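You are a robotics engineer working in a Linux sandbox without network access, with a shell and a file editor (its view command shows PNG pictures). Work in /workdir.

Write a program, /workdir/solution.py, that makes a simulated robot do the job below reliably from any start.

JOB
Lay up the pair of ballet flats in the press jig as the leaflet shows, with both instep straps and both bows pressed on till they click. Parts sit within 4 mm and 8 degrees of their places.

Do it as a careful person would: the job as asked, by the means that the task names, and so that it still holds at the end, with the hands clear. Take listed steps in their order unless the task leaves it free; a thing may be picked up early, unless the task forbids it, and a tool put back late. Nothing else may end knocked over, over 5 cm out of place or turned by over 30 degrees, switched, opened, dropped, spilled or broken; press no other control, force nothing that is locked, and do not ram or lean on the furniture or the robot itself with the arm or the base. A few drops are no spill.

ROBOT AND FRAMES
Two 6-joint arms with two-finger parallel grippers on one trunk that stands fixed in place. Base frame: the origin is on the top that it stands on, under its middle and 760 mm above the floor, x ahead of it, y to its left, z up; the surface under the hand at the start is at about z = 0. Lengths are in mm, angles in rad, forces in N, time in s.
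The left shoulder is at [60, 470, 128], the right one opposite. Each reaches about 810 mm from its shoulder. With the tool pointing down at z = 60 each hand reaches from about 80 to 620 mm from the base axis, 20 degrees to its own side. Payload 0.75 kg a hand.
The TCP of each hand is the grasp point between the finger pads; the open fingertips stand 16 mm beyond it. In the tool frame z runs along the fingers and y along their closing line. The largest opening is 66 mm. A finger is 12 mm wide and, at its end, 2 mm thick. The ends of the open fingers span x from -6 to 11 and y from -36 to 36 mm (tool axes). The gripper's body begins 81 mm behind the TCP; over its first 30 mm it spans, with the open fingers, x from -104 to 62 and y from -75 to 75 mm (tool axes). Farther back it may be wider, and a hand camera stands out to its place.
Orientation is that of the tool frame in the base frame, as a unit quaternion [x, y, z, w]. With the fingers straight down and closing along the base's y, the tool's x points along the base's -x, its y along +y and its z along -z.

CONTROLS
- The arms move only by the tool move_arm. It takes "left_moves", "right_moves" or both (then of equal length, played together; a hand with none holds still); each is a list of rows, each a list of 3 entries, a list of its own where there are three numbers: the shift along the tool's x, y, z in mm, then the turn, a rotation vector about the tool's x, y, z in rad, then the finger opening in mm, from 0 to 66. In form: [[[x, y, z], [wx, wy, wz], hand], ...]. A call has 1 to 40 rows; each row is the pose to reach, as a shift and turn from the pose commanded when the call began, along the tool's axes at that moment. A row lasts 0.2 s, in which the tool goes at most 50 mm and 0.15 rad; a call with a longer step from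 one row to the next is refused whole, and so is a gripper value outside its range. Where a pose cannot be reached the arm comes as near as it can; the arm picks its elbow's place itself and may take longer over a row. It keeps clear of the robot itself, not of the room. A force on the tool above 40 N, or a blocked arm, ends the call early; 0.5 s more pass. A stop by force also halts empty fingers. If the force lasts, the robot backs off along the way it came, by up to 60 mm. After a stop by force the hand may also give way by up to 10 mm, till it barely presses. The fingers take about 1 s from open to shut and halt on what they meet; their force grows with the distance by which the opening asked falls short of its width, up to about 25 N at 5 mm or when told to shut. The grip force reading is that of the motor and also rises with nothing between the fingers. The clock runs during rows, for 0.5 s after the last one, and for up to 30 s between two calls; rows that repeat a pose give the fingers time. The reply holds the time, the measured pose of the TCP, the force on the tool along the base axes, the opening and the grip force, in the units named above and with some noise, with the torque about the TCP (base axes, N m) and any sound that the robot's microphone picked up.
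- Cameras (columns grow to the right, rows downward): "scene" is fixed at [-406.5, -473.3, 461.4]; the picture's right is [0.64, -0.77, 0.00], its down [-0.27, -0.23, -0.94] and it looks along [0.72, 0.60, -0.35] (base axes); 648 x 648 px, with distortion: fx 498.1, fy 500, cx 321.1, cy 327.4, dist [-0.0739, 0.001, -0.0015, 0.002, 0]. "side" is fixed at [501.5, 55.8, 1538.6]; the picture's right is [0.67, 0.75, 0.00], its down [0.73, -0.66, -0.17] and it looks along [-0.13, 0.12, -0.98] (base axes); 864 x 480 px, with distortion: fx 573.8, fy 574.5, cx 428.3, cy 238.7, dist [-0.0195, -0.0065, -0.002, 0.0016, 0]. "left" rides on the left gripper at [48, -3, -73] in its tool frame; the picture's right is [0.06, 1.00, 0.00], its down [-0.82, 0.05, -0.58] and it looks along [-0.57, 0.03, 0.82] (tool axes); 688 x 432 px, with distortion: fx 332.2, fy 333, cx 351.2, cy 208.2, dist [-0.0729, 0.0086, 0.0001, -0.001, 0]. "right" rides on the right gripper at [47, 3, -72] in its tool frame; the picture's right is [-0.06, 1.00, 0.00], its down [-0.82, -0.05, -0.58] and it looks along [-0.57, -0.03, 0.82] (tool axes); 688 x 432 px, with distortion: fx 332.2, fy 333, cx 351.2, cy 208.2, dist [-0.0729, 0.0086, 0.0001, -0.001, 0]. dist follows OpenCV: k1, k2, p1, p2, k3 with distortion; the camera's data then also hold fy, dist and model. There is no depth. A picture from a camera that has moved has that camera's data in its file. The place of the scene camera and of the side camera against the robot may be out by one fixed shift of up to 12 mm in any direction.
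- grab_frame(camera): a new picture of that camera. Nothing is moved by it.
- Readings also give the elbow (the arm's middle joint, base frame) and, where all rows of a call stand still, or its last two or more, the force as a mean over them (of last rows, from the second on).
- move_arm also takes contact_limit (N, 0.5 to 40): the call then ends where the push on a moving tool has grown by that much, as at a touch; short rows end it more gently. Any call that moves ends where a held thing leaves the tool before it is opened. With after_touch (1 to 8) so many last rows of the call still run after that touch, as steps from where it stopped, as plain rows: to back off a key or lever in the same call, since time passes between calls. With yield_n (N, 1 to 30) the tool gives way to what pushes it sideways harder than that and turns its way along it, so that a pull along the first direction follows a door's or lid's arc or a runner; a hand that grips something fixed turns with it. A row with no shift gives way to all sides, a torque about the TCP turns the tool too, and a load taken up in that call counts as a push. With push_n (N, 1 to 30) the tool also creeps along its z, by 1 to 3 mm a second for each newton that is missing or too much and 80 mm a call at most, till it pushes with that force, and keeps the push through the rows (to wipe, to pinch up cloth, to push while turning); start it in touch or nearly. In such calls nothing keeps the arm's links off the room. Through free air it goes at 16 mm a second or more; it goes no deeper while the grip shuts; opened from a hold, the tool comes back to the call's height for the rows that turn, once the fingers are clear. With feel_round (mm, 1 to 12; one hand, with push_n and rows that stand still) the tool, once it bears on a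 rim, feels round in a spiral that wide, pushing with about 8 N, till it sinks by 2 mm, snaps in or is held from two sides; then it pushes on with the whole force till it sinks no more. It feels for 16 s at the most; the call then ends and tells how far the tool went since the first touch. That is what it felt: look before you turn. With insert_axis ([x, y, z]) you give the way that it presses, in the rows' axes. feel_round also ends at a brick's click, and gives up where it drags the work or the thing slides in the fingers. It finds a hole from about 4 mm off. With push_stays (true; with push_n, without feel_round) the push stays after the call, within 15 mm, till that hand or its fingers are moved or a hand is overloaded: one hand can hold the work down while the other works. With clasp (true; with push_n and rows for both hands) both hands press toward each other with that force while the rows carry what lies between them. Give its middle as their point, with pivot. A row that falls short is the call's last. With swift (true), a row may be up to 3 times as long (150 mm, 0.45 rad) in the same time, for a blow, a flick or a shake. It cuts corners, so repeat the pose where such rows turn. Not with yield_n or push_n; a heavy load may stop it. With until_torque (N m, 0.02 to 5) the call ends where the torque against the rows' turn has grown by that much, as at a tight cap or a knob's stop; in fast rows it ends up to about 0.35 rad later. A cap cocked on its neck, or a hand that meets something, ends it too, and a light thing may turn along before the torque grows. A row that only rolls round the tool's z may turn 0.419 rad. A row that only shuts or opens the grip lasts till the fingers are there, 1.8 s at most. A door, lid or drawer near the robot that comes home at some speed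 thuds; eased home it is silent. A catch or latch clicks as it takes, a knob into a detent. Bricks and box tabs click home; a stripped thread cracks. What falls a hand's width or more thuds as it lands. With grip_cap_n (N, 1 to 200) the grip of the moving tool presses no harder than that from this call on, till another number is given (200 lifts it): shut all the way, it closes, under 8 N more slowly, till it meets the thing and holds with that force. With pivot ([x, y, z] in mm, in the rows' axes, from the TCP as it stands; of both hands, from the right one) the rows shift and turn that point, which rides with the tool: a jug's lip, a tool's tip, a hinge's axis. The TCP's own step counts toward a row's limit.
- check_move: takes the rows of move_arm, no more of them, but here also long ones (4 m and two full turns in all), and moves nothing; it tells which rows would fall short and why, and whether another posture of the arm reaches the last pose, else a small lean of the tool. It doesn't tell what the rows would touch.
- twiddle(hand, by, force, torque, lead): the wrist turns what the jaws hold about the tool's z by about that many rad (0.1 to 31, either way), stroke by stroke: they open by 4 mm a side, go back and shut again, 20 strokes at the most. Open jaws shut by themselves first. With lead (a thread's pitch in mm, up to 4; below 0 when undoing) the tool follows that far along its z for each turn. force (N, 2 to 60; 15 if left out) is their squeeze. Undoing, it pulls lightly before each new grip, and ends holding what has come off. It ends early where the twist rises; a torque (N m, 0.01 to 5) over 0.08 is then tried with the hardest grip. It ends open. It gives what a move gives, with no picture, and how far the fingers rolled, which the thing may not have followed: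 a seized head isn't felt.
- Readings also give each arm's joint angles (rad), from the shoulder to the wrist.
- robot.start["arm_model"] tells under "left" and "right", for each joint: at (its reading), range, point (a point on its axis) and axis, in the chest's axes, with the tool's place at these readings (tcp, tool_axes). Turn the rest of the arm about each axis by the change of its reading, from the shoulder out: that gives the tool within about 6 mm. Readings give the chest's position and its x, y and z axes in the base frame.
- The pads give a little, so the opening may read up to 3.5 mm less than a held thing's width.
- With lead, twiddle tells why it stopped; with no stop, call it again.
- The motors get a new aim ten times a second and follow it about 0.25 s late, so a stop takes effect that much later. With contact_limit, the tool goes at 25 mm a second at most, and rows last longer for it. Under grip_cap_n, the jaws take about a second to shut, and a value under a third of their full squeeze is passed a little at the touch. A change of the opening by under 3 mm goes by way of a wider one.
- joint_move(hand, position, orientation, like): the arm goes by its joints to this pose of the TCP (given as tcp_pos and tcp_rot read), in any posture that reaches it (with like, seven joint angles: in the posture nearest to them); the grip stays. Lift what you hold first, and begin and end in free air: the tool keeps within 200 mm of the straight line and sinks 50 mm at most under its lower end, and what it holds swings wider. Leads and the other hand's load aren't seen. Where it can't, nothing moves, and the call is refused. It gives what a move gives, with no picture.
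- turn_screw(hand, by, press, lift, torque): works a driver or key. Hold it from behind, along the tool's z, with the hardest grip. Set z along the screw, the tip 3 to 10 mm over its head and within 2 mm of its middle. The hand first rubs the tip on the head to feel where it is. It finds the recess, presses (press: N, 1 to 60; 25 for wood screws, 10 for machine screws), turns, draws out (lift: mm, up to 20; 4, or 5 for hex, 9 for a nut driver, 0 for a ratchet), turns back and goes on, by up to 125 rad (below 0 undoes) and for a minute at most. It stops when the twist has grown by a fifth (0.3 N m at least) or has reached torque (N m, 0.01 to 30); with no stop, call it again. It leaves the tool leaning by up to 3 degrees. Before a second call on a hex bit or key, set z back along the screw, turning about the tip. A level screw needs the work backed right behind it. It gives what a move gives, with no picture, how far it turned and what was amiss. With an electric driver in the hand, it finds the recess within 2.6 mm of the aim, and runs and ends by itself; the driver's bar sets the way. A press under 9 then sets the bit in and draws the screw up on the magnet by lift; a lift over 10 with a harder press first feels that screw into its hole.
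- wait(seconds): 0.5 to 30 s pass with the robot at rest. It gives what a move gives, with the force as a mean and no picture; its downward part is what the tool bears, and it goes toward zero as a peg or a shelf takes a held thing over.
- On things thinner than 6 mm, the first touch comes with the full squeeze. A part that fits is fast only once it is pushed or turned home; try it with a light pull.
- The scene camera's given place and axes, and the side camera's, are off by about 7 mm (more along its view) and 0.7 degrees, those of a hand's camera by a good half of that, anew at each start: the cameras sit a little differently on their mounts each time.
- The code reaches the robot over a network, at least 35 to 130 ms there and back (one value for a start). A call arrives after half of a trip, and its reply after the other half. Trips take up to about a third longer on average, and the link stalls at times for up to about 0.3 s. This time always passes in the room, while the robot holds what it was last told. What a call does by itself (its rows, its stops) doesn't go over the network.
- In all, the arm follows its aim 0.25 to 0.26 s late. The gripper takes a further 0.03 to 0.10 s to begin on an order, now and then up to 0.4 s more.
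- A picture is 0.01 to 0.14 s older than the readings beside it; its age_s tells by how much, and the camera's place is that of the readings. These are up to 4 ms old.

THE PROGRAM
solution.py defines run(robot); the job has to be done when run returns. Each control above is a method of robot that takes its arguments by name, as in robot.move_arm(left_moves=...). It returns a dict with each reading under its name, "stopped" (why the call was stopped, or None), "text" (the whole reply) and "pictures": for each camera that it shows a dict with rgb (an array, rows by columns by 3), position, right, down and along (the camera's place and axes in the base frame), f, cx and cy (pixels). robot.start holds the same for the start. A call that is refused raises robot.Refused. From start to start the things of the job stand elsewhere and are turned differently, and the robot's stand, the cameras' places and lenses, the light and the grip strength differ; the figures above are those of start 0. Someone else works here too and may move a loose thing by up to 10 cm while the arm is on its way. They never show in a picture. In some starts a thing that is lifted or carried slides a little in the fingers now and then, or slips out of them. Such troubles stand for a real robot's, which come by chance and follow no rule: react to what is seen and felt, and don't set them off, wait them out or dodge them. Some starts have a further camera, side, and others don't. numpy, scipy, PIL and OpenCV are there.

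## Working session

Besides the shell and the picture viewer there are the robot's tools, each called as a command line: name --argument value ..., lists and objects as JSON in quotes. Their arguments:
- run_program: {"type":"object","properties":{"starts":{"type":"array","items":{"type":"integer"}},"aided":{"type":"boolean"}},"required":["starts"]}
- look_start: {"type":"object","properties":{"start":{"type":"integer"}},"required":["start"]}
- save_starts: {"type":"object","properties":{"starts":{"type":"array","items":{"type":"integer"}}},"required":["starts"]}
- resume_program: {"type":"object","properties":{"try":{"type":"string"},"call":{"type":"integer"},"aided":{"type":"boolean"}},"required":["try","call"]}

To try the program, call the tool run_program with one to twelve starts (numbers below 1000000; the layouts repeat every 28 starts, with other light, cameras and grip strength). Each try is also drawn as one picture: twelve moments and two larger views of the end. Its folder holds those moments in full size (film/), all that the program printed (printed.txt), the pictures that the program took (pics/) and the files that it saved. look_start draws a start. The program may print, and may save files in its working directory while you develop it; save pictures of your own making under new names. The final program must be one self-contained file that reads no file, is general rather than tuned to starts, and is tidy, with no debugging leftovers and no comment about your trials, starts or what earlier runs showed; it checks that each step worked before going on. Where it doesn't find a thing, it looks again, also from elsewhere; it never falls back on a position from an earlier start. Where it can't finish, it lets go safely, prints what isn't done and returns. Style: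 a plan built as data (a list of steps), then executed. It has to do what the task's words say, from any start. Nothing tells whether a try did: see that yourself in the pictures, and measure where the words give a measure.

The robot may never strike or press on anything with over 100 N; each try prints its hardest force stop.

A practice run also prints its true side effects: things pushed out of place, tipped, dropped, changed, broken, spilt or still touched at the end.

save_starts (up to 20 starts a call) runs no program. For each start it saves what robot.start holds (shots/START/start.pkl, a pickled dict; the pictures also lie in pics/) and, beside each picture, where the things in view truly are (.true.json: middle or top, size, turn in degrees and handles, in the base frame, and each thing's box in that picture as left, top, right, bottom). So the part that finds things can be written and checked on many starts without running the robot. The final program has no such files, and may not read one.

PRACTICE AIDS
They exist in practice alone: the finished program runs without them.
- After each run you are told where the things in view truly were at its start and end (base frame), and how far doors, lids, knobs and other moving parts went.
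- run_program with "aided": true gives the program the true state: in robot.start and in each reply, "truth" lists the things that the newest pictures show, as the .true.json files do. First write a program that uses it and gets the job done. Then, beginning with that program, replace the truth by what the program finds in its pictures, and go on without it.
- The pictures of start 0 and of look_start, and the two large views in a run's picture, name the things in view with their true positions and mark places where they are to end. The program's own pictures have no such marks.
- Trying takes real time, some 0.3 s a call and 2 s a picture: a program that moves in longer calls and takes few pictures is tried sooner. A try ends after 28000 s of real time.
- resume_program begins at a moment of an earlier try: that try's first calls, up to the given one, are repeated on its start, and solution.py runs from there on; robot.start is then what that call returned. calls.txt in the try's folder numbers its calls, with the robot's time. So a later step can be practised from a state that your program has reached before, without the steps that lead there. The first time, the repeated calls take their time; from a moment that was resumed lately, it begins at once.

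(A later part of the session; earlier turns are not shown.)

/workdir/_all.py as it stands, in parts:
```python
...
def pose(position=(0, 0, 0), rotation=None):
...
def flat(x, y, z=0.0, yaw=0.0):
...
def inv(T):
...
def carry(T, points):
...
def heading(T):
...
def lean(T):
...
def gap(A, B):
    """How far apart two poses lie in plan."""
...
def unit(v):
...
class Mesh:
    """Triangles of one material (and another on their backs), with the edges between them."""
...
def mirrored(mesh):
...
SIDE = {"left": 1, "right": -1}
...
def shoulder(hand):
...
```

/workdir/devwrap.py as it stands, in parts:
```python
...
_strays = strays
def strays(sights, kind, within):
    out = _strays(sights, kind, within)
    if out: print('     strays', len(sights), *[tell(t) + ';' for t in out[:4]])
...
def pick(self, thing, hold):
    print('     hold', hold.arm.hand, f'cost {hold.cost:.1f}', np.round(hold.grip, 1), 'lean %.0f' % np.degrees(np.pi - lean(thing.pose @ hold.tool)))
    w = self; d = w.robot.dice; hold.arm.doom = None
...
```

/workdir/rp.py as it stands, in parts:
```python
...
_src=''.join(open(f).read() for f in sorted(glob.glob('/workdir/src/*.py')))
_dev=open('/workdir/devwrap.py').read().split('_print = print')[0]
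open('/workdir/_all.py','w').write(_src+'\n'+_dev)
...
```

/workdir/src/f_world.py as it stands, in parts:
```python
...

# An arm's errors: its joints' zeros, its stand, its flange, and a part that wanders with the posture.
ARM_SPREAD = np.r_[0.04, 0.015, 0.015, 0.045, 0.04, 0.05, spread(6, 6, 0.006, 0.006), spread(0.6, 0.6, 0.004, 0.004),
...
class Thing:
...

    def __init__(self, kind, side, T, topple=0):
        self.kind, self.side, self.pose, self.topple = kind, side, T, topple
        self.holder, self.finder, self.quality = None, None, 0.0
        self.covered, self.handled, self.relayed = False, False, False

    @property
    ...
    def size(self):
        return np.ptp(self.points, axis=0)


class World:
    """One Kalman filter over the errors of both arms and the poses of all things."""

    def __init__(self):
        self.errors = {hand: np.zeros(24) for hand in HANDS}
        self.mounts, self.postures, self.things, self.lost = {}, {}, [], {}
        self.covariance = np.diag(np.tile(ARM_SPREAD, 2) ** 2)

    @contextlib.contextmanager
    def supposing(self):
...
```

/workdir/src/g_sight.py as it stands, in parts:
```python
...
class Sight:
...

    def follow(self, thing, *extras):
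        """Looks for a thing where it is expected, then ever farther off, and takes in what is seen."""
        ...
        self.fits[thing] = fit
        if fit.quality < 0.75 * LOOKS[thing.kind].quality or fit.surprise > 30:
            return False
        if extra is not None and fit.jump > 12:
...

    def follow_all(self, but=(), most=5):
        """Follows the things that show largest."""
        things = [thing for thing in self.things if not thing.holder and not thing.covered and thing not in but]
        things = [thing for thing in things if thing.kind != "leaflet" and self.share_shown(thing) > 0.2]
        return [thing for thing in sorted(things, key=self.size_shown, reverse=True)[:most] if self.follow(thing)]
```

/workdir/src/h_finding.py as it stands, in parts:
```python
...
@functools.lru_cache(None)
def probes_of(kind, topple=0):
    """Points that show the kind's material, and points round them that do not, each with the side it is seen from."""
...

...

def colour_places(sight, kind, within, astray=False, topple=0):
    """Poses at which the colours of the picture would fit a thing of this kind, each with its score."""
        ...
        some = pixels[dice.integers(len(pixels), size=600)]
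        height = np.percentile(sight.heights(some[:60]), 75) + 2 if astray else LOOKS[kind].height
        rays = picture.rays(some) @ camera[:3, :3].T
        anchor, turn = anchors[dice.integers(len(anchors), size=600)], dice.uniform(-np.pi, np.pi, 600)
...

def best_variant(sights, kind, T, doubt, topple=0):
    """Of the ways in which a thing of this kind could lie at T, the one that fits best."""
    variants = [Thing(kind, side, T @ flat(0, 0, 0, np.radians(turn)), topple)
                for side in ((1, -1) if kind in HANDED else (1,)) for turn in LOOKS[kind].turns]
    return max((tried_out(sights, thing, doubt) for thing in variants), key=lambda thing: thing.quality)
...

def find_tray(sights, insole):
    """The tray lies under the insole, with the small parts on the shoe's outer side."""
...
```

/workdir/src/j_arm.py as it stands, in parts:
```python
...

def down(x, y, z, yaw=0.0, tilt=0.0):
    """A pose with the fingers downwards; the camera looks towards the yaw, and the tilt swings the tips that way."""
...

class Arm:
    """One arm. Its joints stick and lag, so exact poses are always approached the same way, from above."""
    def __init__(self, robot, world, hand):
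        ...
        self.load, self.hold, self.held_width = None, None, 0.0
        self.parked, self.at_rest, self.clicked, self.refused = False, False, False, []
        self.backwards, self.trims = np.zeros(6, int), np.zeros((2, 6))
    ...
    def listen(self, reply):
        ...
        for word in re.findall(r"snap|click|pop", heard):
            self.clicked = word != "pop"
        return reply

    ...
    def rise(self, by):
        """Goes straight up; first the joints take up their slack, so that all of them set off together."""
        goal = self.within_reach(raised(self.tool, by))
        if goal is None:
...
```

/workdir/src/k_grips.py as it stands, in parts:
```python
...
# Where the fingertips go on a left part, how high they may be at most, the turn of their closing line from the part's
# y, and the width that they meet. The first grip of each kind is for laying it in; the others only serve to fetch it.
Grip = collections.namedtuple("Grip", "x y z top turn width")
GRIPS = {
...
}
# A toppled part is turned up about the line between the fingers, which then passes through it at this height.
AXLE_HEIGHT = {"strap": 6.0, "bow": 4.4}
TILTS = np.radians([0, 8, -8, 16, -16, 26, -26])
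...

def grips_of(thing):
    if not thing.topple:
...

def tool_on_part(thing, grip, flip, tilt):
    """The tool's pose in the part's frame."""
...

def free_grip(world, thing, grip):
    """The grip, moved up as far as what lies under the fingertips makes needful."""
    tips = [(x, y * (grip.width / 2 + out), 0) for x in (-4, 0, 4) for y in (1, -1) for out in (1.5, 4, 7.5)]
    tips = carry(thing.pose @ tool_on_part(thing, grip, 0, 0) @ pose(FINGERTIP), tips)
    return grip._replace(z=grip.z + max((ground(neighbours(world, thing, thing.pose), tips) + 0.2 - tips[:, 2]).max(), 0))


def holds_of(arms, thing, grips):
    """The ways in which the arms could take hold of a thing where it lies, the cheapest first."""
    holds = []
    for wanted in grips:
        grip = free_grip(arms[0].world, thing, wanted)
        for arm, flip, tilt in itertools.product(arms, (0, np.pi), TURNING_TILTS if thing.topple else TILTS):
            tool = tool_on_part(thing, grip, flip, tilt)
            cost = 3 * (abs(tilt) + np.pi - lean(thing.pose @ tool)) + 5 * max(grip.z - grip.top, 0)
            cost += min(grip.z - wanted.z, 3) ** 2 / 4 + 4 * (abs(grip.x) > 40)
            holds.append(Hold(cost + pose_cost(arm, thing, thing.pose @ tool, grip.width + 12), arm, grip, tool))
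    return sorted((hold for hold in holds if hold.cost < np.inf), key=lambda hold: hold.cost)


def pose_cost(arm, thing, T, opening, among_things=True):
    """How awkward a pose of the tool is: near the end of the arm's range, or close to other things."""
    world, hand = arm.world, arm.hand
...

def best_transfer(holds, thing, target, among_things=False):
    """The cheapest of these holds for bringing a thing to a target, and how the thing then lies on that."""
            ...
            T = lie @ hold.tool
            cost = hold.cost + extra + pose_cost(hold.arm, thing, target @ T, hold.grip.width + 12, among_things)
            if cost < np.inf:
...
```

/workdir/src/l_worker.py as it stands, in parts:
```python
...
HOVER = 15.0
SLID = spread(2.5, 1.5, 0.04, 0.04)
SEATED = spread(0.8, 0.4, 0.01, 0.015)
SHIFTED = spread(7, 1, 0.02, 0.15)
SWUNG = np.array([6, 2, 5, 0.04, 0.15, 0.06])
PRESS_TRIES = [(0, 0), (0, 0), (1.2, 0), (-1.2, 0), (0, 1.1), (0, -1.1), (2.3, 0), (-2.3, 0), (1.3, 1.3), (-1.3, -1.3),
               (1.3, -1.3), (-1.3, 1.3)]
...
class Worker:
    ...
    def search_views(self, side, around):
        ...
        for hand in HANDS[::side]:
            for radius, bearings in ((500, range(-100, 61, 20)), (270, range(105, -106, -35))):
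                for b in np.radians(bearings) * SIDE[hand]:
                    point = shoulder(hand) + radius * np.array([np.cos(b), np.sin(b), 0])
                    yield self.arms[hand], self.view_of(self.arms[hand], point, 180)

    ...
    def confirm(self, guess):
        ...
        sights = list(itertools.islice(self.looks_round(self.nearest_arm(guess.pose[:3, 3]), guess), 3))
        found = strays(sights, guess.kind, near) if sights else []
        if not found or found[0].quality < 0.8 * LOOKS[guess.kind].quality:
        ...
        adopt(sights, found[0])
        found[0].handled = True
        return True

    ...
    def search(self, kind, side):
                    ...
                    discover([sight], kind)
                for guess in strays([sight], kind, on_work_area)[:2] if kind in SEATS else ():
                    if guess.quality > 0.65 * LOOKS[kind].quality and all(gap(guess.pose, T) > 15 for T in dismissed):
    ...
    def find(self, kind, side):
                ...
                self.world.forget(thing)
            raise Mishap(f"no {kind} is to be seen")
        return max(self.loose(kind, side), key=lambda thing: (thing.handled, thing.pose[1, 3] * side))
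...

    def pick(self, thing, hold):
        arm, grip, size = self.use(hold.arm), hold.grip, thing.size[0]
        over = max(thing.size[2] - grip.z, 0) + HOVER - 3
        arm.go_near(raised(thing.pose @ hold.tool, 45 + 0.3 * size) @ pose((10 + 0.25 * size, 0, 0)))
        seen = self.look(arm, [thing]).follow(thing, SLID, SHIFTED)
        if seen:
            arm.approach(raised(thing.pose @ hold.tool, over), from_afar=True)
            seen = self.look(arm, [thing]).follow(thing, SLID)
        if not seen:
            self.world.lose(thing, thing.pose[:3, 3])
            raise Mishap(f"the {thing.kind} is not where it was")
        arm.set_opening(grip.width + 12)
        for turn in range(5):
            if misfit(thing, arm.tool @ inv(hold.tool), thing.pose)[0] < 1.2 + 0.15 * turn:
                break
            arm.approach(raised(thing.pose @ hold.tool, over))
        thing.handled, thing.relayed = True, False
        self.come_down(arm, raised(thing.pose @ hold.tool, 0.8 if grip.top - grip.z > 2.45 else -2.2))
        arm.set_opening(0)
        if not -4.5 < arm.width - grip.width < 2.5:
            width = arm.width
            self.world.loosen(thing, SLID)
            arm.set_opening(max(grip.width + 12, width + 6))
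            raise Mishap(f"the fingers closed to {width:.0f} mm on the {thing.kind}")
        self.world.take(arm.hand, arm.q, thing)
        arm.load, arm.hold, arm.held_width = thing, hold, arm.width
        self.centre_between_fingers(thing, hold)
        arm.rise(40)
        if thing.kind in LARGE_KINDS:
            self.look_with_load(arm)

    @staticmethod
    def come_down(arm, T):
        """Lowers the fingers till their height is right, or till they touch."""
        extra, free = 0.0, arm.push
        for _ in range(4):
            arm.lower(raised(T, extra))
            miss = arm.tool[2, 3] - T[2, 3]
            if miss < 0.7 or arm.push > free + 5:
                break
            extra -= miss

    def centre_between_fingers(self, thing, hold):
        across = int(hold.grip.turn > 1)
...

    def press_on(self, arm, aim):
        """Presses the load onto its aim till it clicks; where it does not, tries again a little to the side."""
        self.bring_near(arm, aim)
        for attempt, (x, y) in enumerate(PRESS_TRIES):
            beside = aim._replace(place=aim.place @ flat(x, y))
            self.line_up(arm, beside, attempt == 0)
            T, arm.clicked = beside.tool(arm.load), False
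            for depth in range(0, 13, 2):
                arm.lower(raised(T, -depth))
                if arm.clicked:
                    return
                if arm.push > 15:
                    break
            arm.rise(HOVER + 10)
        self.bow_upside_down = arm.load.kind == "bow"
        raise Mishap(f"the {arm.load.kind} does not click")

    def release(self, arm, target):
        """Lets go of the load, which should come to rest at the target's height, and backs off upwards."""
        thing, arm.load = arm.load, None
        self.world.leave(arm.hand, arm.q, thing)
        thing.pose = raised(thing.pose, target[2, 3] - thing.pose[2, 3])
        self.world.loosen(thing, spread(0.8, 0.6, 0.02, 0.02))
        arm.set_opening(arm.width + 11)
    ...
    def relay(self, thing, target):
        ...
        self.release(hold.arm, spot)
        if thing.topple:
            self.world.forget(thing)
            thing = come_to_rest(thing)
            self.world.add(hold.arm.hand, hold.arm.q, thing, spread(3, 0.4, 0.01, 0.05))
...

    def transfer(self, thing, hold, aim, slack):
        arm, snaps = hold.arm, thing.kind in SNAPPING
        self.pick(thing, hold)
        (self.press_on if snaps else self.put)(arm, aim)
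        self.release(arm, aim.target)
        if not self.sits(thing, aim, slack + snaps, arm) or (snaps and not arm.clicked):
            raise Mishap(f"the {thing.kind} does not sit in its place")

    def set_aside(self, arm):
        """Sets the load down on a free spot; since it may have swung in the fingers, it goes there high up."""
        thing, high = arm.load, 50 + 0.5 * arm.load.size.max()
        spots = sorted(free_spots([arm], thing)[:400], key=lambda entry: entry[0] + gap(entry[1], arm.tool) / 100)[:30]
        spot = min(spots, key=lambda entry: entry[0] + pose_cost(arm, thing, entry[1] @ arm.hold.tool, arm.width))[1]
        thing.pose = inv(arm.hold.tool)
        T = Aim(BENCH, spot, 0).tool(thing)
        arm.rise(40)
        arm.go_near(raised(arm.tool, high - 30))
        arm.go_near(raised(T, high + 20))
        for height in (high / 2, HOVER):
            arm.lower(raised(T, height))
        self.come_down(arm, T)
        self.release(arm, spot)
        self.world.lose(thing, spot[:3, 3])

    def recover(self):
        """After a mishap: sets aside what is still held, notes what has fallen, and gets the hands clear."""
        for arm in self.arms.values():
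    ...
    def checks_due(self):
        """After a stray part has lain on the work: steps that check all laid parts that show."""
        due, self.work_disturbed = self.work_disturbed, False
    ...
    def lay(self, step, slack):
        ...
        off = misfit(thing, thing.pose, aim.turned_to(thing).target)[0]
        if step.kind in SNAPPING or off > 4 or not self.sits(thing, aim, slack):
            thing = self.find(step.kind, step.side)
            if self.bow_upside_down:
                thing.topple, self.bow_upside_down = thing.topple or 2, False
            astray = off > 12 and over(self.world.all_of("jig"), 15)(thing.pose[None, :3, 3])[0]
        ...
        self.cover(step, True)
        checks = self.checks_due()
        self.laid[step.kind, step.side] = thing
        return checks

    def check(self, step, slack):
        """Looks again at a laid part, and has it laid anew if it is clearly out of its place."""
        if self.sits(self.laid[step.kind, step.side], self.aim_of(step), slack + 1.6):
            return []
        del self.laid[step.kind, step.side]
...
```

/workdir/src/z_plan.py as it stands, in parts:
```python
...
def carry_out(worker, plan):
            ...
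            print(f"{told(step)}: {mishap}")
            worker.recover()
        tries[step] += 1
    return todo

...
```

```bash
cd /workdir && grep -n "topple\|TOPPLES\|resting" parts_t.py | cut -c1-140; grep -n "§" parts_t.py | wc -l; grep -n "SEATED\|\.seat(" src/*.py | cut -c1-120; sed -n 1,19p src/c_parts.py | cut -c1-200; cat x2.py
```

```text
120:# The parts that may topple when they fall, with the numbers of quarter turns about their y that can be told by eye.
121:TOPPLES = {"strap": (1, 2), "bow": (1,)}
124:def resting(points, angle):
131:def meshes_of(kind, side=1, topple=0):
132:    if topple:
133:        T = resting(points_of(kind), topple * np.pi / 2)
139:def points_of(kind, side=1, topple=0):
140:    return np.vstack([mesh.points for mesh in meshes_of(kind, side, topple)])
44
src/l_worker.py:7:SEATED = spread(0.8, 0.4, 0.01, 0.015)


# ---------------------------------------------------------------- the things of the job
# Each in its own frame: x towards the toe, y to the left, z up from its underside; handed ones for the left foot.

LAST = [(94.7, -7.4), (93.5, 2.5), (85.0, 14.1), (70.7, 23.3), (55.4, 28.7), (38.3, 31.3), (19.8, 29.9), (-5.5, 25.5),
        (-39.5, 22.9), (-69.2, 22.2), (-88.4, 15.9), (-94.9, 0.0), (-88.4, -15.8), (-68.7, -21.8), (-39.7, -20.4),
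        (-15.9, -19.8), (5.8, -23.4), (25.6, -29.1), (45.3, -32.1), (63.5, -29.7), (79.1, -24.6), (90.7, -16.1)]
UPPER_BULGE = [(94.4, -7.4, 21.0), (92.4, 2.0, 21.9), (83.6, 12.5, 23.4), (69.4, 20.7, 24.7), (54.6, 25.6, 25.8),
               (38.0, 28.7, 26.3), (20.1, 27.4, 25.4), (-4.9, 23.3, 24.1), (-39.9, 21.4, 24.5), (-69.8, 21.6, 26.7),
               (-86.2, 17.4, 28.2), (-95.4, 0.0, 28.5), (-86.4, -17.3, 28.0), (-69.9, -21.5, 26.0), (-40.0, -20.2, 23.3),
               (-14.9, -20.1, 22.3), (5.2, -23.7, 22.6), (25.2, -29.0, 23.1), (46.1, -31.7, 23.0), (63.4, -29.2, 22.5),
               (79.1, -24.3, 21.7), (90.7, -15.9, 20.9)]
TOPLINE = [(38.6, -1.0, 28.6), (37.7, 3.9, 28.5), (34.2, 10.0, 28.0), (27.9, 14.9, 27.4), (20.2, 17.7, 27.2),
           (10.0, 19.6, 27.6), (-4.0, 20.0, 28.9), (-19.9, 19.3, 30.8), (-44.8, 18.9, 34.6), (-70.7, 18.8, 40.0),
           (-86.7, 15.3, 43.0), (-95.0, -0.2, 44.0), (-86.6, -15.1, 43.2), (-70.9, -19.1, 39.5), (-45.2, -18.2, 34.2),
           (-25.2, -17.1, 31.2), (-8.1, -17.8, 29.5), (5.8, -18.7, 29.5), (17.8, -18.8, 28.8), (27.6, -16.3, 28.7),
           (34.0, -11.8, 28.5), (37.9, -5.8, 28.5)]
LEAFLET_LEAN = 0.53
_ways = ways_to_lie
WRONG = [False]
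def ways_to_lie(thing, hold):
    if not WRONG[0]: return _ways(thing, hold)
    lie = resting(thing.points, np.pi / 2)
    return [(0, lie)] if room_among([], placed(lie @ hold.tool, BODY_BALLS)) > 2.5 else [(99, np.eye(4))]
def topple(w, thing):
    arms = list(w.arms.values()); WRONG[0] = True
    thing.topple = thing.topple or 4
    hold, spot = best_relay(holds_of(arms, thing, grips_of(thing)), thing, arms); WRONG[0] = False
    w.pick(thing, hold); w.put(hold.arm, Aim(BENCH, spot, 0)); w.release(hold.arm, spot)
    k = (thing.topple + 1) % 4
    own = spot @ resting(points_of(thing.kind), thing.topple * np.pi / 2)
    new = Thing(thing.kind, 1, own @ inv(resting(points_of(thing.kind), k * np.pi / 2)), k); new.handled = True
    w.world.forget(thing); w.world.add(hold.arm.hand, hold.arm.q, new, spread(2, 1, 0.1, 0.05))
    for sight in itertools.islice(w.looks_round(hold.arm, new, [new]), 4):
        sight.follow(new, SLID); w.robot.flush(); print('   TOPPLED', tell(new), truth_near(w, new.kind, new.pose[:3, 3]))
    return new
def experiment(w):
    for kind, turns in (('bow', 2), ('strap', 1), ('heel', 1)):
        print('STEP', kind, 1, 'call', w.robot.n)
        try:
            thing = w.find(kind, 1)
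            for _ in range(turns): thing = topple(w, thing)
            w.world.lose(thing, thing.pose[:3, 3])
            for _ in range(4):
                thing = w.find(kind, 1)
                if not thing.topple: break
                w.relay(thing, flat(320, 150, 30))
        except Mishap as m:
            print('MISHAP', m); w.recover()
```

```bash
cd /workdir && sed -n 150,274p src/e_picture.py
```

```text
        tangents = unit(end - start)[k]
        tangents *= np.where((np.cross(points, tangents) * third[k]).sum(1) > 0, -1, 1)[:, None]
        rays, normals = rays_and_normals(points, tangents)
        depth, material = cast_rays(own + others, np.vstack([rays + normals * k / picture.focal for k in (-0.05, -1.5, 1.5)]))
        depth, material = depth.reshape(3, -1), material.reshape(3, -1)
        keep = (depth[0] > points[:, 2] - 2.0) & (material[1] != material[2])
        keep &= np.isin(material[1], [MATERIAL_NUMBER[mesh.material] for mesh in meshes])
        keep &= (material[2] != MATERIAL_NUMBER["lining"]) | (material[1] != MATERIAL_NUMBER["pink"])
        return cls(carry(inv(T), points[keep]), tangents[keep] @ T[:3, :3], material[1, keep], material[2, keep])

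    @classmethod
    def of_fingers(cls, opening):
        shares = (np.linspace(0.1, 0.97, 30), np.linspace(0.15, 0.85, 8), np.linspace(0.03, 0.75, 24))
        sides = np.diff(FINGER_OUTLINE, axis=0)
        points = np.vstack([corner + share[:, None] * side for corner, side, share in zip(FINGER_OUTLINE, sides, shares)])
        tangents = np.repeat(unit(sides), [len(share) for share in shares], axis=0)
        count = 2 * len(points)
        return cls(np.vstack(finger_points(points, opening)), np.vstack([-tangents, tangents * [1, -1, 1]]),
                   np.full(count, MATERIAL_NUMBER["finger"]), np.full(count, MATERIAL_NUMBER["bench"]))

    def slopes(self, picture, T):
        """By how many pixels each mark moves outwards for a step of the thing in its own frame."""
        points = carry(T, self.points)
        _, normals = rays_and_normals(points, self.tangents @ T[:3, :3].T)
        pull = np.c_[normals[:, :2], -(normals * points).sum(1) / points[:, 2]] * picture.focal / points[:, 2:] @ T[:3, :3]
        return np.c_[pull, np.cross(self.points, pull)]

    def strengths(self, picture, T, reach):
        """How much each pixel across the marks looks like their edge, and where exactly such an edge would lie."""
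        rays, normals = rays_and_normals(carry(T, self.points), self.tangents @ T[:3, :3].T)
        along = np.c_[-normals[:, 1], normals[:, 0], normals[:, 2]] / picture.focal
        line = rays[:, None] + normals[:, None] * np.arange(-reach - 3, reach + 4)[None, :, None] / picture.focal
        profile = sum(picture.colours(line + along[:, None] * k) for k in (-1.2, 0, 1.2)) / 3
        slope = (profile[:, 2:] - profile[:, :-2]) / 2
        size, tints = np.linalg.norm(slope, axis=2), tint(profile)
        own, distinct = likeness(tints, self.inner[:, None]), 1 - likeness(MATERIAL_TABLE[self.outer, :2], self.inner)[:, None]
        fit = (0.15 + own[:, 1:-5]) * (0.5 + likeness(tints[:, 5:-1], self.outer[:, None])) / 1.72
        fit *= 1 - 0.85 * distinct ** 2 * own[:, 6:]
        brighter = (MATERIAL_TABLE[self.outer, 3] - MATERIAL_TABLE[self.inner, 3])[:, None]
        fit *= np.where((np.abs(brighter) > 0.33) & (slope[:, 2:-2].sum(2) * brighter < 0), 0.15 + 0.7 * distinct ** 4, 1.0)
        low, middle, high = size[:, 1:-3], size[:, 2:-2], size[:, 3:-1]
        fit *= (middle >= low) & (middle > high) & (middle > 2.5) & picture.shows(line[:, 3:-3])
        offsets = np.arange(-reach, reach + 1) + 0.5 * (low - high) / np.minimum(low - 2 * middle + high, -1e-6)
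        return np.minimum(fit * middle / (middle + 12) / 0.35, 1.5), offsets

    def edges(self, picture, T, reach):
        """For each mark how many pixels outwards its likeliest edge lies, and a weight from 0 to 1."""
        strength, offsets = self.strengths(picture, T, reach)
        best = (strength * np.exp(-0.5 * (np.arange(-reach, reach + 1) / (0.8 * reach)) ** 2)).argmax(1)
        index = np.arange(len(best))
        weight = np.minimum(strength[index, best], 1)
        return np.where(weight > 0, offsets[index, best], 0), weight


def rays_and_normals(points, tangents):
    return points / points[:, 2:], np.c_[unit(np.cross(points, tangents)[:, :2]), np.zeros(len(points))]


def settle_on_edges(slopes, offsets, weights, prior, before, softness):
    """The step that lays marks on their edges, given the step already taken from a prior; and the marks' weights."""
    step = np.zeros(6)
    for _ in range(4):
        robust = weights / (1 + ((offsets - slopes @ step) / softness) ** 2) ** 2
        step = np.linalg.solve(slopes.T @ (slopes * robust[:, None]) + prior, slopes.T @ (robust * offsets) - prior @ before)
        softness = max(0.8 * softness, 1.0)
    return step, robust


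def fit_mount(views, mount):
    """Where the camera truly sits in the tool's frame, from pictures of the fingers at several openings."""
    T, first = inv(mount), mount
    prior = np.diag(np.repeat([5.0, 0.012], 3) ** -2.0) * 0.2
    for reach in (40, 25, 12, 6, 3, 3):
        parts = [(marks.slopes(picture, T), *marks.edges(picture, T, reach)) for picture, marks in views]
        slopes, offsets, weights = (np.concatenate(part) for part in zip(*parts))
        step, _ = settle_on_edges(slopes, offsets, weights, prior, pose_step(first @ T), reach)
        T = T @ step_pose(step)
    return inv(T)


class Fit:
    """A thing's pose in a picture, found by its edges near an expected pose that has the given covariance."""

    def __init__(self, picture, meshes, expected, covariance, others, dice):
        self.pose, self.quality, self.count = expected, 0.0, 0
        prior = np.linalg.inv(covariance)
        marks = Marks.in_sight(picture, meshes, expected, others)
        if len(marks.points) < 12:
            return
        slopes = marks.slopes(picture, expected)
        doubt = np.sqrt(np.percentile(((slopes @ covariance) * slopes).sum(1), 90))
        if doubt > 1.0:
            self.pose = expected @ step_pose(self.search(picture, marks, slopes, covariance, doubt, dice))
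        for reach, anew in ((4, doubt > 1.0), (3, doubt > 4.0), (2, False)):
            if anew:
                marks = Marks.in_sight(picture, meshes, self.pose, others)
                if len(marks.points) < 12:
                    return
            slopes, (offsets, weights) = marks.slopes(picture, self.pose), marks.edges(picture, self.pose, reach)
            step, robust = settle_on_edges(slopes, offsets, weights, prior, pose_step(inv(expected) @ self.pose), 0.6 * reach)
            self.pose = self.pose @ step_pose(step)
        left = offsets - slopes @ step
        self.marks, self.count = marks, len(left)
        slack = np.hypot(0.85, 0.18 * picture.focal / carry(self.pose, marks.points)[:, 2])
        self.quality = np.mean(np.minimum(weights / 0.4, 1) * np.exp(-0.5 * (left / slack) ** 2))
        self.information = slopes.T @ (slopes * robust[:, None])
        self.pull = slopes.T @ (robust * left)

    def search(self, picture, marks, slopes, covariance, doubt, dice):
        """The best of many steps, drawn ever closer round the best ones so far."""
        reach = int(min(3 * doubt + 3, 60))
        strength = np.float32(marks.strengths(picture, self.pose, reach)[0])
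        every = max(len(slopes) // 120, 1)
        strength, scaled = strength[::every], slopes[::every] @ np.linalg.cholesky(covariance)
        rows, best, blur = np.arange(len(scaled)), np.zeros((1, 6)), max(doubt / 3, 1.0)
        for turn in range(4 + int(np.log2(blur) * 2)):
            layer = gaussian_filter1d(maximum_filter1d(strength, 2 * int(blur / 2) + 1, axis=1), blur, axis=1, mode="constant")
            layer /= np.percentile(layer.max(1), 75) + 1e-6
            shape = np.linalg.inv(np.eye(6) + (turn > 0) * scaled.T @ scaled / len(scaled) / blur ** 2 / 2)
            tries = best[dice.integers(len(best), size=900)] + dice.normal(size=(900, 6)) @ np.linalg.cholesky(shape).T
            tries[:len(best)] = best
            place = np.clip(np.rint(tries @ scaled.T).astype(int) + reach, 0, 2 * reach)
            score = layer[rows, place].mean(1) - 0.004 * (tries ** 2).sum(1)
            best, blur = tries[np.argsort(-score)[:max(40 >> turn, 6)]], max(0.65 * blur, 0.8)
        return np.linalg.cholesky(covariance) @ best[0]
```

```bash
cd /workdir && cp -r src old/src7 && python3 - <<'E'
from ed import sub
f='parts_t.py'
s=open(f).read()
a=s.index('# The parts that may topple')
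s=s[:a]+'''# Turns (degrees about x and y) that bring a part onto the other faces on which it may lie after a fall; and the turns
# that are tried when it is sought, which include leaning and leave out what looks the same.
ON_SIDE, ON_END, UPSIDE_DOWN = ((90, 0), (-90, 0)), ((0, 90), (0, -90)), (0, 180)
FACES = {"sole": (*ON_SIDE, UPSIDE_DOWN), "insole": (UPSIDE_DOWN,), "upper": (*ON_SIDE, UPSIDE_DOWN),
         "strap": (*ON_END, UPSIDE_DOWN), "bow": (*ON_END, UPSIDE_DOWN)}
SOUGHT = {kind: ((33, 0), (-33, 0), (62, 0), (-62, 0), *FACES[kind]) for kind in HANDED}
SOUGHT.update(strap=(ON_END[0], UPSIDE_DOWN), bow=(ON_END[0],))


def resting(points, turn):
    """The pose that gives these points such a turn, and then sets them on the ground over the origin."""
    R = Rotation.from_rotvec([*turn, 0], degrees=True).as_matrix()
    turned = points @ R.T
    return pose(-np.r_[(turned.min(0) + turned.max(0))[:2] / 2, turned[:, 2].min()], R)


def lie_of(kind, side, topple):
    """A part's own frame within the level frame that it is given when it has toppled."""
    return resting(points_of(kind, side), topple) if topple else np.eye(4)


@functools.lru_cache(None)
def meshes_of(kind, side=1, topple=()):
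    if topple:
        T = lie_of(kind, side, topple)
        return [Mesh(carry(T, mesh.points), mesh.faces, mesh.material, mesh.back, mesh.marks) for mesh in meshes_of(kind, side)]
    return BUILDERS[kind]() if side > 0 else [mirrored(mesh) for mesh in meshes_of(kind)]


@functools.lru_cache(None)
def points_of(kind, side=1, topple=()):
    return np.vstack([mesh.points for mesh in meshes_of(kind, side, topple)])
'''
open(f,'w').write(s); open('src/c_parts.py','w').write(s.replace('§',''))

f='src/f_world.py'
sub(f,'def __init__(self, kind, side, T, topple=0):','def __init__(self, kind, side, T, topple=()):')
sub(f,'''        self.covered, self.handled, self.relayed = False, False, False
''','''        self.covered, self.handled, self.relayed, self.failed_grips = False, False, False, []
''')
sub(f,'''        return np.ptp(self.points, axis=0)
''','''        return np.ptp(self.points, axis=0)

    @property
    def middle(self):
        return carry(self.pose, (0, 0, self.size[2] / 2))

    def on_nearest_face(self):
        """The same thing in the same pose, but counted as lying on the face that is nearest to being its lowest."""
        own = self.pose @ lie_of(self.kind, self.side, self.topple)
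        return min((Thing(self.kind, self.side, own @ inv(lie_of(self.kind, self.side, topple)), topple)
                    for topple in ((), *FACES.get(self.kind, ()))), key=lambda thing: lean(thing.pose))
''')
sub(f,'''# An arm's errors''','''SLID, SEATED, SHIFTED = spread(2.5, 1.5, 0.04, 0.04), spread(0.8, 0.4, 0.01, 0.015), spread(7, 1, 0.02, 0.15)
SWUNG = np.array([6, 2, 5, 0.04, 0.15, 0.06])
# An arm's errors''')
sub(f,'''        self.mounts, self.postures, self.things, self.lost = {}, {}, [], {}
''','''        self.mounts, self.postures, self.things, self.lost = {}, {}, [], {}
        self.clicked, self.popped = False, False
''')

f='src/g_sight.py'
sub(f,'''    def follow(self, thing, *extras):''','''    def follow(self, thing, *extras, limit=30):''')
sub(f,'''or fit.surprise > 30:
            return False''','''or fit.surprise > limit:
            return False''')
sub(f,'''        """Follows the things that show largest."""''','''        """Follows the things that show largest; those that are not quite where the others suggest may have slid."""''')
sub(f,'''        return [thing for thing in sorted(things, key=self.size_shown, reverse=True)[:most] if self.follow(thing)]''',
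'''        things = sorted(things, key=self.size_shown, reverse=True)[:most]
        agreed = [thing for thing in things if self.follow(thing, limit=12)]
        for thing in things:
            if self.fits[thing].surprise > 12:
                self.follow(thing, *[SLID] * bool(agreed and thing.kind in SEATS))''')

f='src/h_finding.py'
sub(f,'def probes_of(kind, topple=0):','def probes_of(kind, topple=()):')
sub(f,'astray=False, topple=0):','astray=False, topple=()):')
sub(f,'''        height = np.percentile(sight.heights(some[:60]), 75) + 2 if astray else LOOKS[kind].height
''','''        resting_share = 20 if topple and kind in HANDED else 75
        height = np.percentile(sight.heights(some[:60]), resting_share) + 2 if astray else LOOKS[kind].height
''')
sub(f,'''def best_variant(sights, kind, T, doubt, topple=0):
    """Of the ways in which a thing of this kind could lie at T, the one that fits best."""
    variants = [Thing(kind, side, T @ flat(0, 0, 0, np.radians(turn)), topple)
                for side in ((1, -1) if kind in HANDED else (1,)) for turn in LOOKS[kind].turns]''',
'''def best_variant(sights, kind, T, doubt, sides=(1, -1), topple=()):
    """Of the ways in which a thing of this kind could lie at T, the one that fits best."""
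    variants = [Thing(kind, side, T @ flat(0, 0, 0, np.radians(turn)), topple)
                for side in (sides if kind in HANDED else (1,)) for turn in LOOKS[kind].turns]''')
s=open(f).read()
a=s.index('def strays(');b=s.index('def find_tray(')
s=s[:a]+'''def strays(sights, kind, side, within):
    """Ways in which a part may lie that has fallen or been moved, toppled or on other things; the likeliest first."""
    found, doubt = [], np.maximum(level_doubt(kind), spread(0, 7, 0.14 if kind in LARGE_KINDS else 0.2, 0))
    for topple in ((), *SOUGHT.get(kind, ())):
        for sight in sights:
            for _, T in sorted(colour_places(sight, kind, within, True, topple), key=lambda entry: -entry[0])[:3]:
                stray = best_variant(best_sights(sights, sight, Thing(kind, 1, T)), kind, T, doubt, (side,), topple)
                if all(np.linalg.norm(stray.middle - other.middle) > 9 for other in sight.world.all_of(kind)):
                    found.append(stray)
    return sorted(found, key=lambda thing: -thing.quality + 0.04 * (kind in HANDED and thing.topple == UPSIDE_DOWN))


def adopt(sights, stray):
    """Adds a stray part to the world; as lying level on what is under it, if that fits about as well."""
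    world, sights = sights[0].world, sorted(sights, key=lambda sight: -sight.size_shown(stray))
    part = stray.on_nearest_face()
    height = np.percentile(ground(world.things, carry(part.pose, part.points)), 97)
    level = Thing(part.kind, part.side, flat(*part.pose[:2, 3], height, heading(part.pose)), part.topple)
    doubt = np.maximum(level_doubt(part.kind), spread(0, 1.5, 0.06, 0))
    if tried_out(sights, level, level_doubt(part.kind)).quality > stray.quality - 0.04:
        part.pose, doubt = flat(*level.pose[:2, 3], height, heading(level.pose)), level_doubt(part.kind)
    part.quality, part.handled = take_in_all(sights, part, doubt), True


'''+s[b:]
open(f,'w').write(s)

f='src/j_arm.py'
sub(f,'''def down(x,''','''class NotFound(Mishap):
    """A thing has been sought all over the bench in vain."""


def down(x,''')
sub(f,'''class Arm:''','''def drawn_back(T, by):
    """A pose of the tool moved up, as steeply as can be while the fingers slide along what lies between them."""
    return pose(T[:3, 3] + by * unit([0, 0, 1] - T[2, 1] * T[:3, 1]), T[:3, :3])


class Arm:''')
sub(f,'self.parked, self.at_rest, self.clicked, self.refused = False, False, False, []','self.parked, self.at_rest, self.refused = False, False, []')
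sub(f,'''            self.clicked = word != "pop"
''','''            self.world.clicked = word != "pop"
            self.world.popped |= word == "pop"
''')
sub(f,'''        """Goes straight up; first''','''        """Draws back upwards; first''')
sub(f,'goal = self.within_reach(raised(self.tool, by))','goal = self.within_reach(drawn_back(self.tool, by))')

f='src/k_grips.py'
sub(f,'''# y, and the width that they meet. The first grip of each kind is for laying it in; the others only serve to fetch it.
Grip = collections.namedtuple("Grip", "x y z top turn width")''','''# y, the width that they meet, and by how much they open beyond it. The first grip of each kind is for laying it in; the
# others only serve to fetch it.
Grip = collections.namedtuple("Grip", "x y z top turn width gape", defaults=(12,))''')
sub(f,'''# A toppled part is turned up about the line between the fingers, which then passes through it at this height.
AXLE_HEIGHT = {"strap": 6.0, "bow": 4.4}''','''# A part that has toppled about its y is turned up about the line between the fingers, which lies this high in it.
AXLE_HEIGHT = {"sole": 6.5, "insole": 1.2, "upper": 10.0, "strap": 6.0, "bow": 4.4}''')
s=open(f).read()
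a=s.index('def grips_of(');b=s.index('def tool_on_part(')
s=s[:a]+'''def toppled_grip(thing, grip):
    """What becomes of a grip when the part has toppled; one on its side is held by the wall that is uppermost."""
    if thing.topple in ON_SIDE:
        wall = thing.points[np.abs(thing.points[:, 0] - grip.x) < 8]
        _, y, z = wall[wall[:, 2] > wall[:, 2].max() - 10].T
        return Grip(grip.x, thing.side * (y.min() + y.max()) / 2, z.max() - 10, z.max() - 6, 0, np.ptp(y), 16)
    x, y, z = carry(lie_of(thing.kind, thing.side, thing.topple), (grip.x, grip.y * thing.side, AXLE_HEIGHT[thing.kind]))
    return grip._replace(x=x, y=y * thing.side, z=z - 4.2, top=z, turn=-grip.turn)


def grips_of(thing):
    grips = GRIPS[thing.kind]
    return [toppled_grip(thing, grip) for grip in grips if grip.turn < 1] if thing.topple else grips


'''+s[b:]
a=s.index('def free_grip(');b=s.index('def pose_cost(')
s=s[:a]+'''def free_grip(world, thing, grip):
    """The grip, moved up as far as what lies under the fingertips makes needful; and narrower, if that is a ledge."""
    tips = [(x, y * (grip.width / 2 + out), 0) for out in (1.5, 4, 7.5) for x in (-4, 0, 4) for y in (1, -1)]
    tips = carry(thing.pose @ tool_on_part(thing, grip, 0, 0) @ pose(FINGERTIP), tips)
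    lifts = np.maximum(ground(neighbours(world, thing, thing.pose), tips) + 0.2 - tips[:, 2], 0).reshape(3, -1).max(1)
    return grip._replace(z=grip.z + lifts.max(), gape=6.5 if lifts[2] < lifts[1] - 1 else grip.gape)


def holds_of(arms, thing, grips):
    """The ways in which the arms could take hold of a thing where it lies, the cheapest first."""
    holds, tilts = [], TURNING_TILTS if thing.topple and thing.topple not in ON_SIDE else TILTS
    for wanted in grips:
        grip = free_grip(arms[0].world, thing, wanted)
        for arm, flip, tilt in itertools.product(arms, (0, np.pi), tilts):
            tool = tool_on_part(thing, grip, flip, tilt)
            cost = 3 * (abs(tilt) + np.pi - lean(thing.pose @ tool)) + 5 * max(grip.z - grip.top, 0)
            cost += min(grip.z - wanted.z, 3) ** 2 / 4 + 4 * (abs(grip.x) > 40) + 4 * thing.failed_grips.count((grip.x, grip.turn))
            holds.append(Hold(cost + pose_cost(arm, thing, thing.pose @ tool, grip.width + grip.gape), arm, grip, tool))
    return sorted((hold for hold in holds if hold.cost < np.inf), key=lambda hold: hold.cost)


'''+s[b:]
a=s.index('def ways_to_lie(');b=s.index('def best_transfer(')
s=s[:a]+'''def ways_to_lie(thing, hold):
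    """How a held thing can be set down on a target, each with a cost; a toppled one as far turned up as can be."""
    if not thing.topple:
        return [(0, flat(0, 0, 0, turn)) for turn in ((0, np.pi) if thing.kind in SAME_TURNED_ROUND else (0,))]
    whole, ways = abs(sum(thing.topple)), []
    most_short = whole * 0.42 if thing.kind in HANDED else whole - 75
    for short, way in itertools.product(np.arange(0, most_short, 4), (1, -1)[:whole // 90]):
        lie = resting(thing.points, way * (short / whole - 1) * np.array(thing.topple))
        if room_among([], placed(lie @ hold.tool, BODY_BALLS)) > 2.5:
            ways.append((short / 3, lie))
    return ways[:12:4] or [(whole / 3 + 5, np.eye(4))]


def come_to_rest(thing):
    """The thing as it will lie once it has rolled onto its nearest face."""
    part = thing.on_nearest_face()
    return Thing(part.kind, part.side, flat(*thing.middle[:2], 0, heading(part.pose)), part.topple)


'''+s[b:]
s=s.replace('target @ T, hold.grip.width + 12, among_things)','target @ T, hold.grip.width + hold.grip.gape, among_things)')
open(f,'w').write(s)

f='src/l_worker.py'
sub(f,'''SLID = spread(2.5, 1.5, 0.04, 0.04)
SEATED = spread(0.8, 0.4, 0.01, 0.015)
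SHIFTED = spread(7, 1, 0.02, 0.15)
SWUNG = np.array([6, 2, 5, 0.04, 0.15, 0.06])
''','')
sub(f,'''            for radius, bearings in ((500, range(-100, 61, 20)), (270, range(105, -106, -35))):
                for b in np.radians(bearings) * SIDE[hand]:
                    point = shoulder(hand) + radius * np.array([np.cos(b), np.sin(b), 0])
                    yield self.arms[hand], self.view_of(self.arms[hand], point, 180)''',
'''            for radius, bearings in ((500, range(-100, 61, 20)), (270, range(105, -106, -35))):
                for b in np.radians(bearings) * SIDE[hand]:
                    point = shoulder(hand) + radius * np.array([np.cos(b), np.sin(b), 0]) + self.dice.uniform(-30, 30, 3)
                    yield self.arms[hand], self.view_of(self.arms[hand], point, 180)''')
sub(f,'found = strays(sights, guess.kind, near) if sights else []','found = strays(sights, guess.kind, guess.side, near) if sights else []')
sub(f,'''        found[0].handled = True
''','')
sub(f,'strays([sight], kind, on_work_area)[:2]','strays([sight], kind, side, on_work_area)[:2]')
sub(f,'raise Mishap(f"no {kind} is to be seen")','raise NotFound(f"no {kind} is to be seen")')
s=open(f).read()
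a=s.index('    def pick(self');b=s.index('    def centre_between_fingers(')
s=s[:a]+'''    def pick(self, thing, hold):
        arm, grip, size = self.use(hold.arm), hold.grip, thing.size[0]
        over = max(thing.size[2] - grip.z, 0) + HOVER - 3
        arm.go_near(drawn_back(thing.pose @ hold.tool, 45 + 0.3 * size) @ pose((10 + 0.25 * size, 0, 0)))
        seen = self.look(arm, [thing]).follow(thing, SLID, SHIFTED)
        if seen:
            arm.approach(drawn_back(thing.pose @ hold.tool, over), from_afar=True)
            seen = self.look(arm, [thing]).follow(thing, SLID)
        if not seen:
            self.world.lose(thing, thing.pose[:3, 3])
            raise Mishap(f"the {thing.kind} is not where it was")
        arm.set_opening(grip.width + grip.gape)
        for turn in range(5):
            if misfit(thing, drawn_back(arm.tool, -over) @ inv(hold.tool), thing.pose)[0] < 1.2 + 0.15 * turn:
                break
            arm.approach(drawn_back(thing.pose @ hold.tool, over))
        thing.handled, thing.relayed = True, False
        self.grasp(thing, hold)
        self.world.take(arm.hand, arm.q, thing)
        arm.load, arm.hold, arm.held_width = thing, hold, arm.width
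        self.centre_between_fingers(thing, hold)
        arm.rise(40)
        if thing.kind in LARGE_KINDS:
            self.look_with_load(arm)

    def grasp(self, thing, hold):
        """Comes down round a thing and shuts the fingers; a thin one is taken with the tips on what lies under it."""
        arm, grip, T = hold.arm, hold.grip, thing.pose @ hold.tool
        self.come_down(arm, drawn_back(T, 0.8 if grip.top - grip.z > 2.45 else -2.2))
        if arm.tool[2, 3] - T[2, 3] > 5:
            trouble = "the fingers do not get down round"
        else:
            arm.set_opening(0)
            trouble = None if -4.5 < arm.width - grip.width < 2.5 else f"the fingers shut to {arm.width:.0f} mm on"
        if trouble or self.world.clicked:
            self.world.loosen(thing, SLID)
            thing.failed_grips.append((grip.x, grip.turn))
            arm.set_opening(max(grip.width + grip.gape, arm.width + 6))
            raise Mishap(f"{trouble or 'there is no need to lift'} the {thing.kind}")

    @staticmethod
    def come_down(arm, T):
        """Lowers the fingers till their height is right, or till they touch."""
        extra, free = 0.0, arm.push
        for _ in range(4):
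            arm.lower(drawn_back(T, extra))
            miss = arm.tool[2, 3] - T[2, 3]
            if miss < 0.7 or arm.push > free + 5:
                break
            extra -= miss

'''+s[b:]
a=s.index('    def press_on(self');b=s.index('    def release(')
s=s[:a]+'''    def press_on(self, arm, aim):
        """Presses the load onto its aim till it clicks; where it does not, tries again a little to the side."""
        self.bring_near(arm, aim)
        for attempt, (x, y) in enumerate(PRESS_TRIES):
            beside = aim._replace(place=aim.place @ flat(x, y))
            self.line_up(arm, beside, attempt == 0)
            T = beside.tool(arm.load)
            for depth in range(0, 17, 2):
                arm.lower(raised(T, -depth))
                if self.world.clicked or arm.push > 17:
                    break
            if not self.world.clicked:
                self.work_disturbed = True
                arm.wait(1.0)
                arm.lower(raised(T, 2))
                arm.wait(0.5)
            if self.world.clicked:
                return
            arm.rise(HOVER + 10)
        self.bow_upside_down = arm.load.kind == "bow" and not self.world.clicked
        raise Mishap(f"the {arm.load.kind} does not click")

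'''+s[b:]
a=s.index('    def transfer(self');b=s.index('    def recover(')
s=s[:a]+'''    def transfer(self, thing, hold, aim, slack):
        arm, snaps = hold.arm, thing.kind in SNAPPING
        self.pick(thing, hold)
        (self.press_on if snaps else self.put)(arm, aim)
        self.release(arm, aim.target)
        if not snaps and not self.sits(thing, aim, slack, arm):
            raise Mishap(f"the {thing.kind} does not sit in its place")

    def set_aside(self, arm):
        """Sets the load down on a free spot; since it may have swung in the fingers, it goes there high up."""
        thing, high = arm.load, 50 + 0.5 * arm.load.size.max()
        spots = sorted(free_spots([arm], thing)[:400], key=lambda entry: entry[0] + gap(entry[1], arm.tool) / 100)[:30]
        spot = min(spots, key=lambda entry: entry[0] + pose_cost(arm, thing, entry[1] @ arm.hold.tool, arm.width))[1]
        thing.pose = inv(arm.hold.tool)
        T = Aim(BENCH, spot, 0).tool(thing)
        arm.rise(40)
        arm.go_near(raised(arm.tool, high - 30))
        arm.go_near(raised(T, high + 20))
        for height in np.linspace(high, 1, 10):
            arm.lower(raised(T, height))
            if arm.push > 14:
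                break
        self.release(arm, spot)
        self.world.lose(thing, spot[:3, 3])

'''+s[b:]
open(f,'w').write(s)
sub(f,'''        if thing.topple:
            self.world.forget(thing)
            thing''','''        if thing.topple and thing.kind in HANDED:
            self.world.lose(thing, spot[:3, 3])
        elif thing.topple:
            self.world.forget(thing)
            thing''')
sub(f,'''        if step.kind in SNAPPING or off > 4 or not self.sits(thing, aim, slack):''','''        if not (self.world.clicked if step.kind in SNAPPING else off < 4 and self.sits(thing, aim, slack)):''')
sub(f,'thing.topple or 2, False','thing.topple or UPSIDE_DOWN, False')
sub(f,'''        checks = self.checks_due()
        self.laid[step.kind, step.side] = thing
        return checks
''','''        checks = self.checks_due()
        self.laid[step.kind, step.side], self.world.clicked = thing, False
        for kind in SNAPPING if step.kind == "upper" else ():
            if (kind, step.side) in self.laid:
                self.world.seat(self.laid[kind, step.side], thing, place_of(kind, step.side), SEATED)
        return checks
''')
sub(f,'''        if self.sits(self.laid[step.kind, step.side], self.aim_of(step), slack + 1.6):
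            return []''','''        fast = step.kind in SNAPPING and not self.world.popped
        if fast or self.sits(self.laid[step.kind, step.side], self.aim_of(step), slack + 1.4):
            return []''')
sub(f,'''        """Looks again at a laid part, and has it laid anew if it is clearly out of its place."""''','''        """Has a laid part laid anew if it is clearly out of its place; what has clicked is fast unless it has popped."""''')
sub(f,'''        """After a stray part has lain on the work: steps''','''        """After something may have shifted the work: steps''')

f='src/z_plan.py'
sub(f,'''            worker.recover()
''','''            worker.recover()
            tries[step] += 3 * isinstance(mishap, NotFound)
''')
f='devwrap.py'
sub(f,'''def strays(sights, kind, within):
    out = _strays(sights, kind, within)''','''def strays(sights, kind, side, within):
    out = _strays(sights, kind, side, within)''')
sub(f,"np.round(hold.grip, 1)","np.round(hold.grip, 1).tolist()")
E
grep -n "topple\|\.clicked" src/*.py | grep -v "^src/c_parts\|^src/k_grips" | cut -c1-150
```

```text
src/f_world.py:20:    def __init__(self, kind, side, T, topple=()):
src/f_world.py:21:        self.kind, self.side, self.pose, self.topple = kind, side, T, topple
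src/f_world.py:27:        return meshes_of(self.kind, self.side, self.topple)
src/f_world.py:31:        return points_of(self.kind, self.side, self.topple)
src/f_world.py:43:        own = self.pose @ lie_of(self.kind, self.side, self.topple)
src/f_world.py:44:        return min((Thing(self.kind, self.side, own @ inv(lie_of(self.kind, self.side, topple)), topple)
src/f_world.py:45:                    for topple in ((), *FACES.get(self.kind, ()))), key=lambda thing: lean(thing.pose))
src/f_world.py:54:        self.clicked, self.popped = False, False
src/h_finding.py:32:def probes_of(kind, topple=()):
src/h_finding.py:38:    meshes = [mesh for mesh in meshes_of(kind, 1, topple) if mesh.material == LOOKS[kind].material]
src/h_finding.py:90:def colour_places(sight, kind, within, astray=False, topple=()):
src/h_finding.py:93:    layer, probes, found = colour_layer(sight, kind, astray), probes_of(kind, topple), []
src/h_finding.py:102:        resting_share = 20 if topple and kind in HANDED else 75
src/h_finding.py:154:def best_variant(sights, kind, T, doubt, sides=(1, -1), topple=()):
src/h_finding.py:156:    variants = [Thing(kind, side, T @ flat(0, 0, 0, np.radians(turn)), topple)
src/h_finding.py:187:    """Ways in which a part may lie that has fallen or been moved, toppled or on other things; the likeliest first."""
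src/h_finding.py:189:    for topple in ((), *SOUGHT.get(kind, ())):
src/h_finding.py:191:            for _, T in sorted(colour_places(sight, kind, within, True, topple), key=lambda entry: -entry[0])[:3]:
src/h_finding.py:192:                stray = best_variant(best_sights(sights, sight, Thing(kind, 1, T)), kind, T, doubt, (side,), topple)
src/h_finding.py:195:    return sorted(found, key=lambda thing: -thing.quality + 0.04 * (kind in HANDED and thing.topple == UPSIDE_DOWN))
src/h_finding.py:203:    level = Thing(part.kind, part.side, flat(*part.pose[:2, 3], height, heading(part.pose)), part.topple)
src/j_arm.py:55:            self.world.clicked = word != "pop"
src/l_worker.py:211:        if trouble or self.world.clicked:
src/l_worker.py:275:                if self.world.clicked or arm.push > 17:
src/l_worker.py:277:            if not self.world.clicked:
src/l_worker.py:282:            if self.world.clicked:
src/l_worker.py:285:        self.bow_upside_down = arm.load.kind == "bow" and not self.world.clicked
src/l_worker.py:312:        if thing.topple and thing.kind in HANDED:
src/l_worker.py:314:        elif thing.topple:
src/l_worker.py:392:        if not (self.world.clicked if step.kind in SNAPPING else off < 4 and self.sits(thing, aim, slack)):
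src/l_worker.py:395:                thing.topple, self.bow_upside_down = thing.topple or UPSIDE_DOWN, False
src/l_worker.py:398:            direct = not thing.topple and not (astray and step.kind in COVERS)
src/l_worker.py:406:        self.laid[step.kind, step.side], self.world.clicked = thing, False
```

```bash
cd /workdir && cat > t22.py <<'E'
import sys,pickle,glob,numpy as np,collections
BASE=dict(heel='jig',sole='jig',shank='sole',cushion='sole',insole='sole',gel='insole',upper='sole',strap='upper',bow='upper')
Q=collections.defaultdict(list)
for f in glob.glob('runs/02[03]*/records.pkl'):
    for r in pickle.load(open(f,'rb')):
        if 'bring_near' not in r['tag']: continue
        h=[i for i in r['items'] if i['held']]
        if not h: continue
        p=(r['camera']@h[0]['T'])[:3,3]
        c=[i for i in r['items'] if i['kind']==BASE[h[0]['kind']] and not i['held'] and np.linalg.norm((r['camera']@i['T'])[:2,3]-p[:2])<130]
        if not c or p[2]<75: continue
        i=min(c,key=lambda i:abs((r['camera']@i['T'])[1,3]-p[1]))
        Q[h[0]['kind']].append((round(i['q'],2),i['n'],int(i['sur'])))
for k,v in Q.items(): print(k,len(v),*[f'{a:.2f}/{b}/{c}' for a,b,c in sorted(v)[:8]])
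E
python3 t22.py
```

```text
heel 39 0.78/211/2 0.81/199/1 0.81/200/4 0.82/189/11 0.82/213/3 0.82/254/2 0.84/195/3 0.85/229/3
sole 36 0.69/55/1 0.73/24/0 0.76/112/0 0.79/52/0 0.80/53/0 0.80/99/0 0.80/130/1 0.82/63/0
shank 31 0.73/74/0 0.92/61/0 0.92/65/0 0.92/68/0 0.92/71/0 0.93/58/0 0.93/62/0 0.93/66/0
cushion 31 0.84/88/2 0.88/65/5 0.89/67/0 0.90/61/1 0.90/69/0 0.90/71/0 0.91/64/0 0.91/68/0
insole 30 0.00/0/0 0.00/0/0 0.00/0/0 0.00/0/0 0.00/0/0 0.00/0/0 0.00/0/0 0.00/0/0
gel 30 0.92/131/1 0.94/130/1 0.95/107/2 0.95/137/3 0.95/152/1 0.95/161/1 0.96/121/1 0.96/122/2
upper 29 0.80/72/0 0.82/121/0 0.84/105/1 0.85/106/1 0.85/123/0 0.86/103/1 0.86/110/3 0.86/113/0
strap 28 0.67/167/1 0.67/168/1 0.67/174/1 0.67/175/0 0.67/179/1 0.68/187/3 0.69/157/0 0.69/164/0
bow 30 0.04/100/0 0.70/244/2 0.80/84/1 0.81/99/5 0.82/102/1 0.83/103/1 0.84/93/0 0.84/96/0
```

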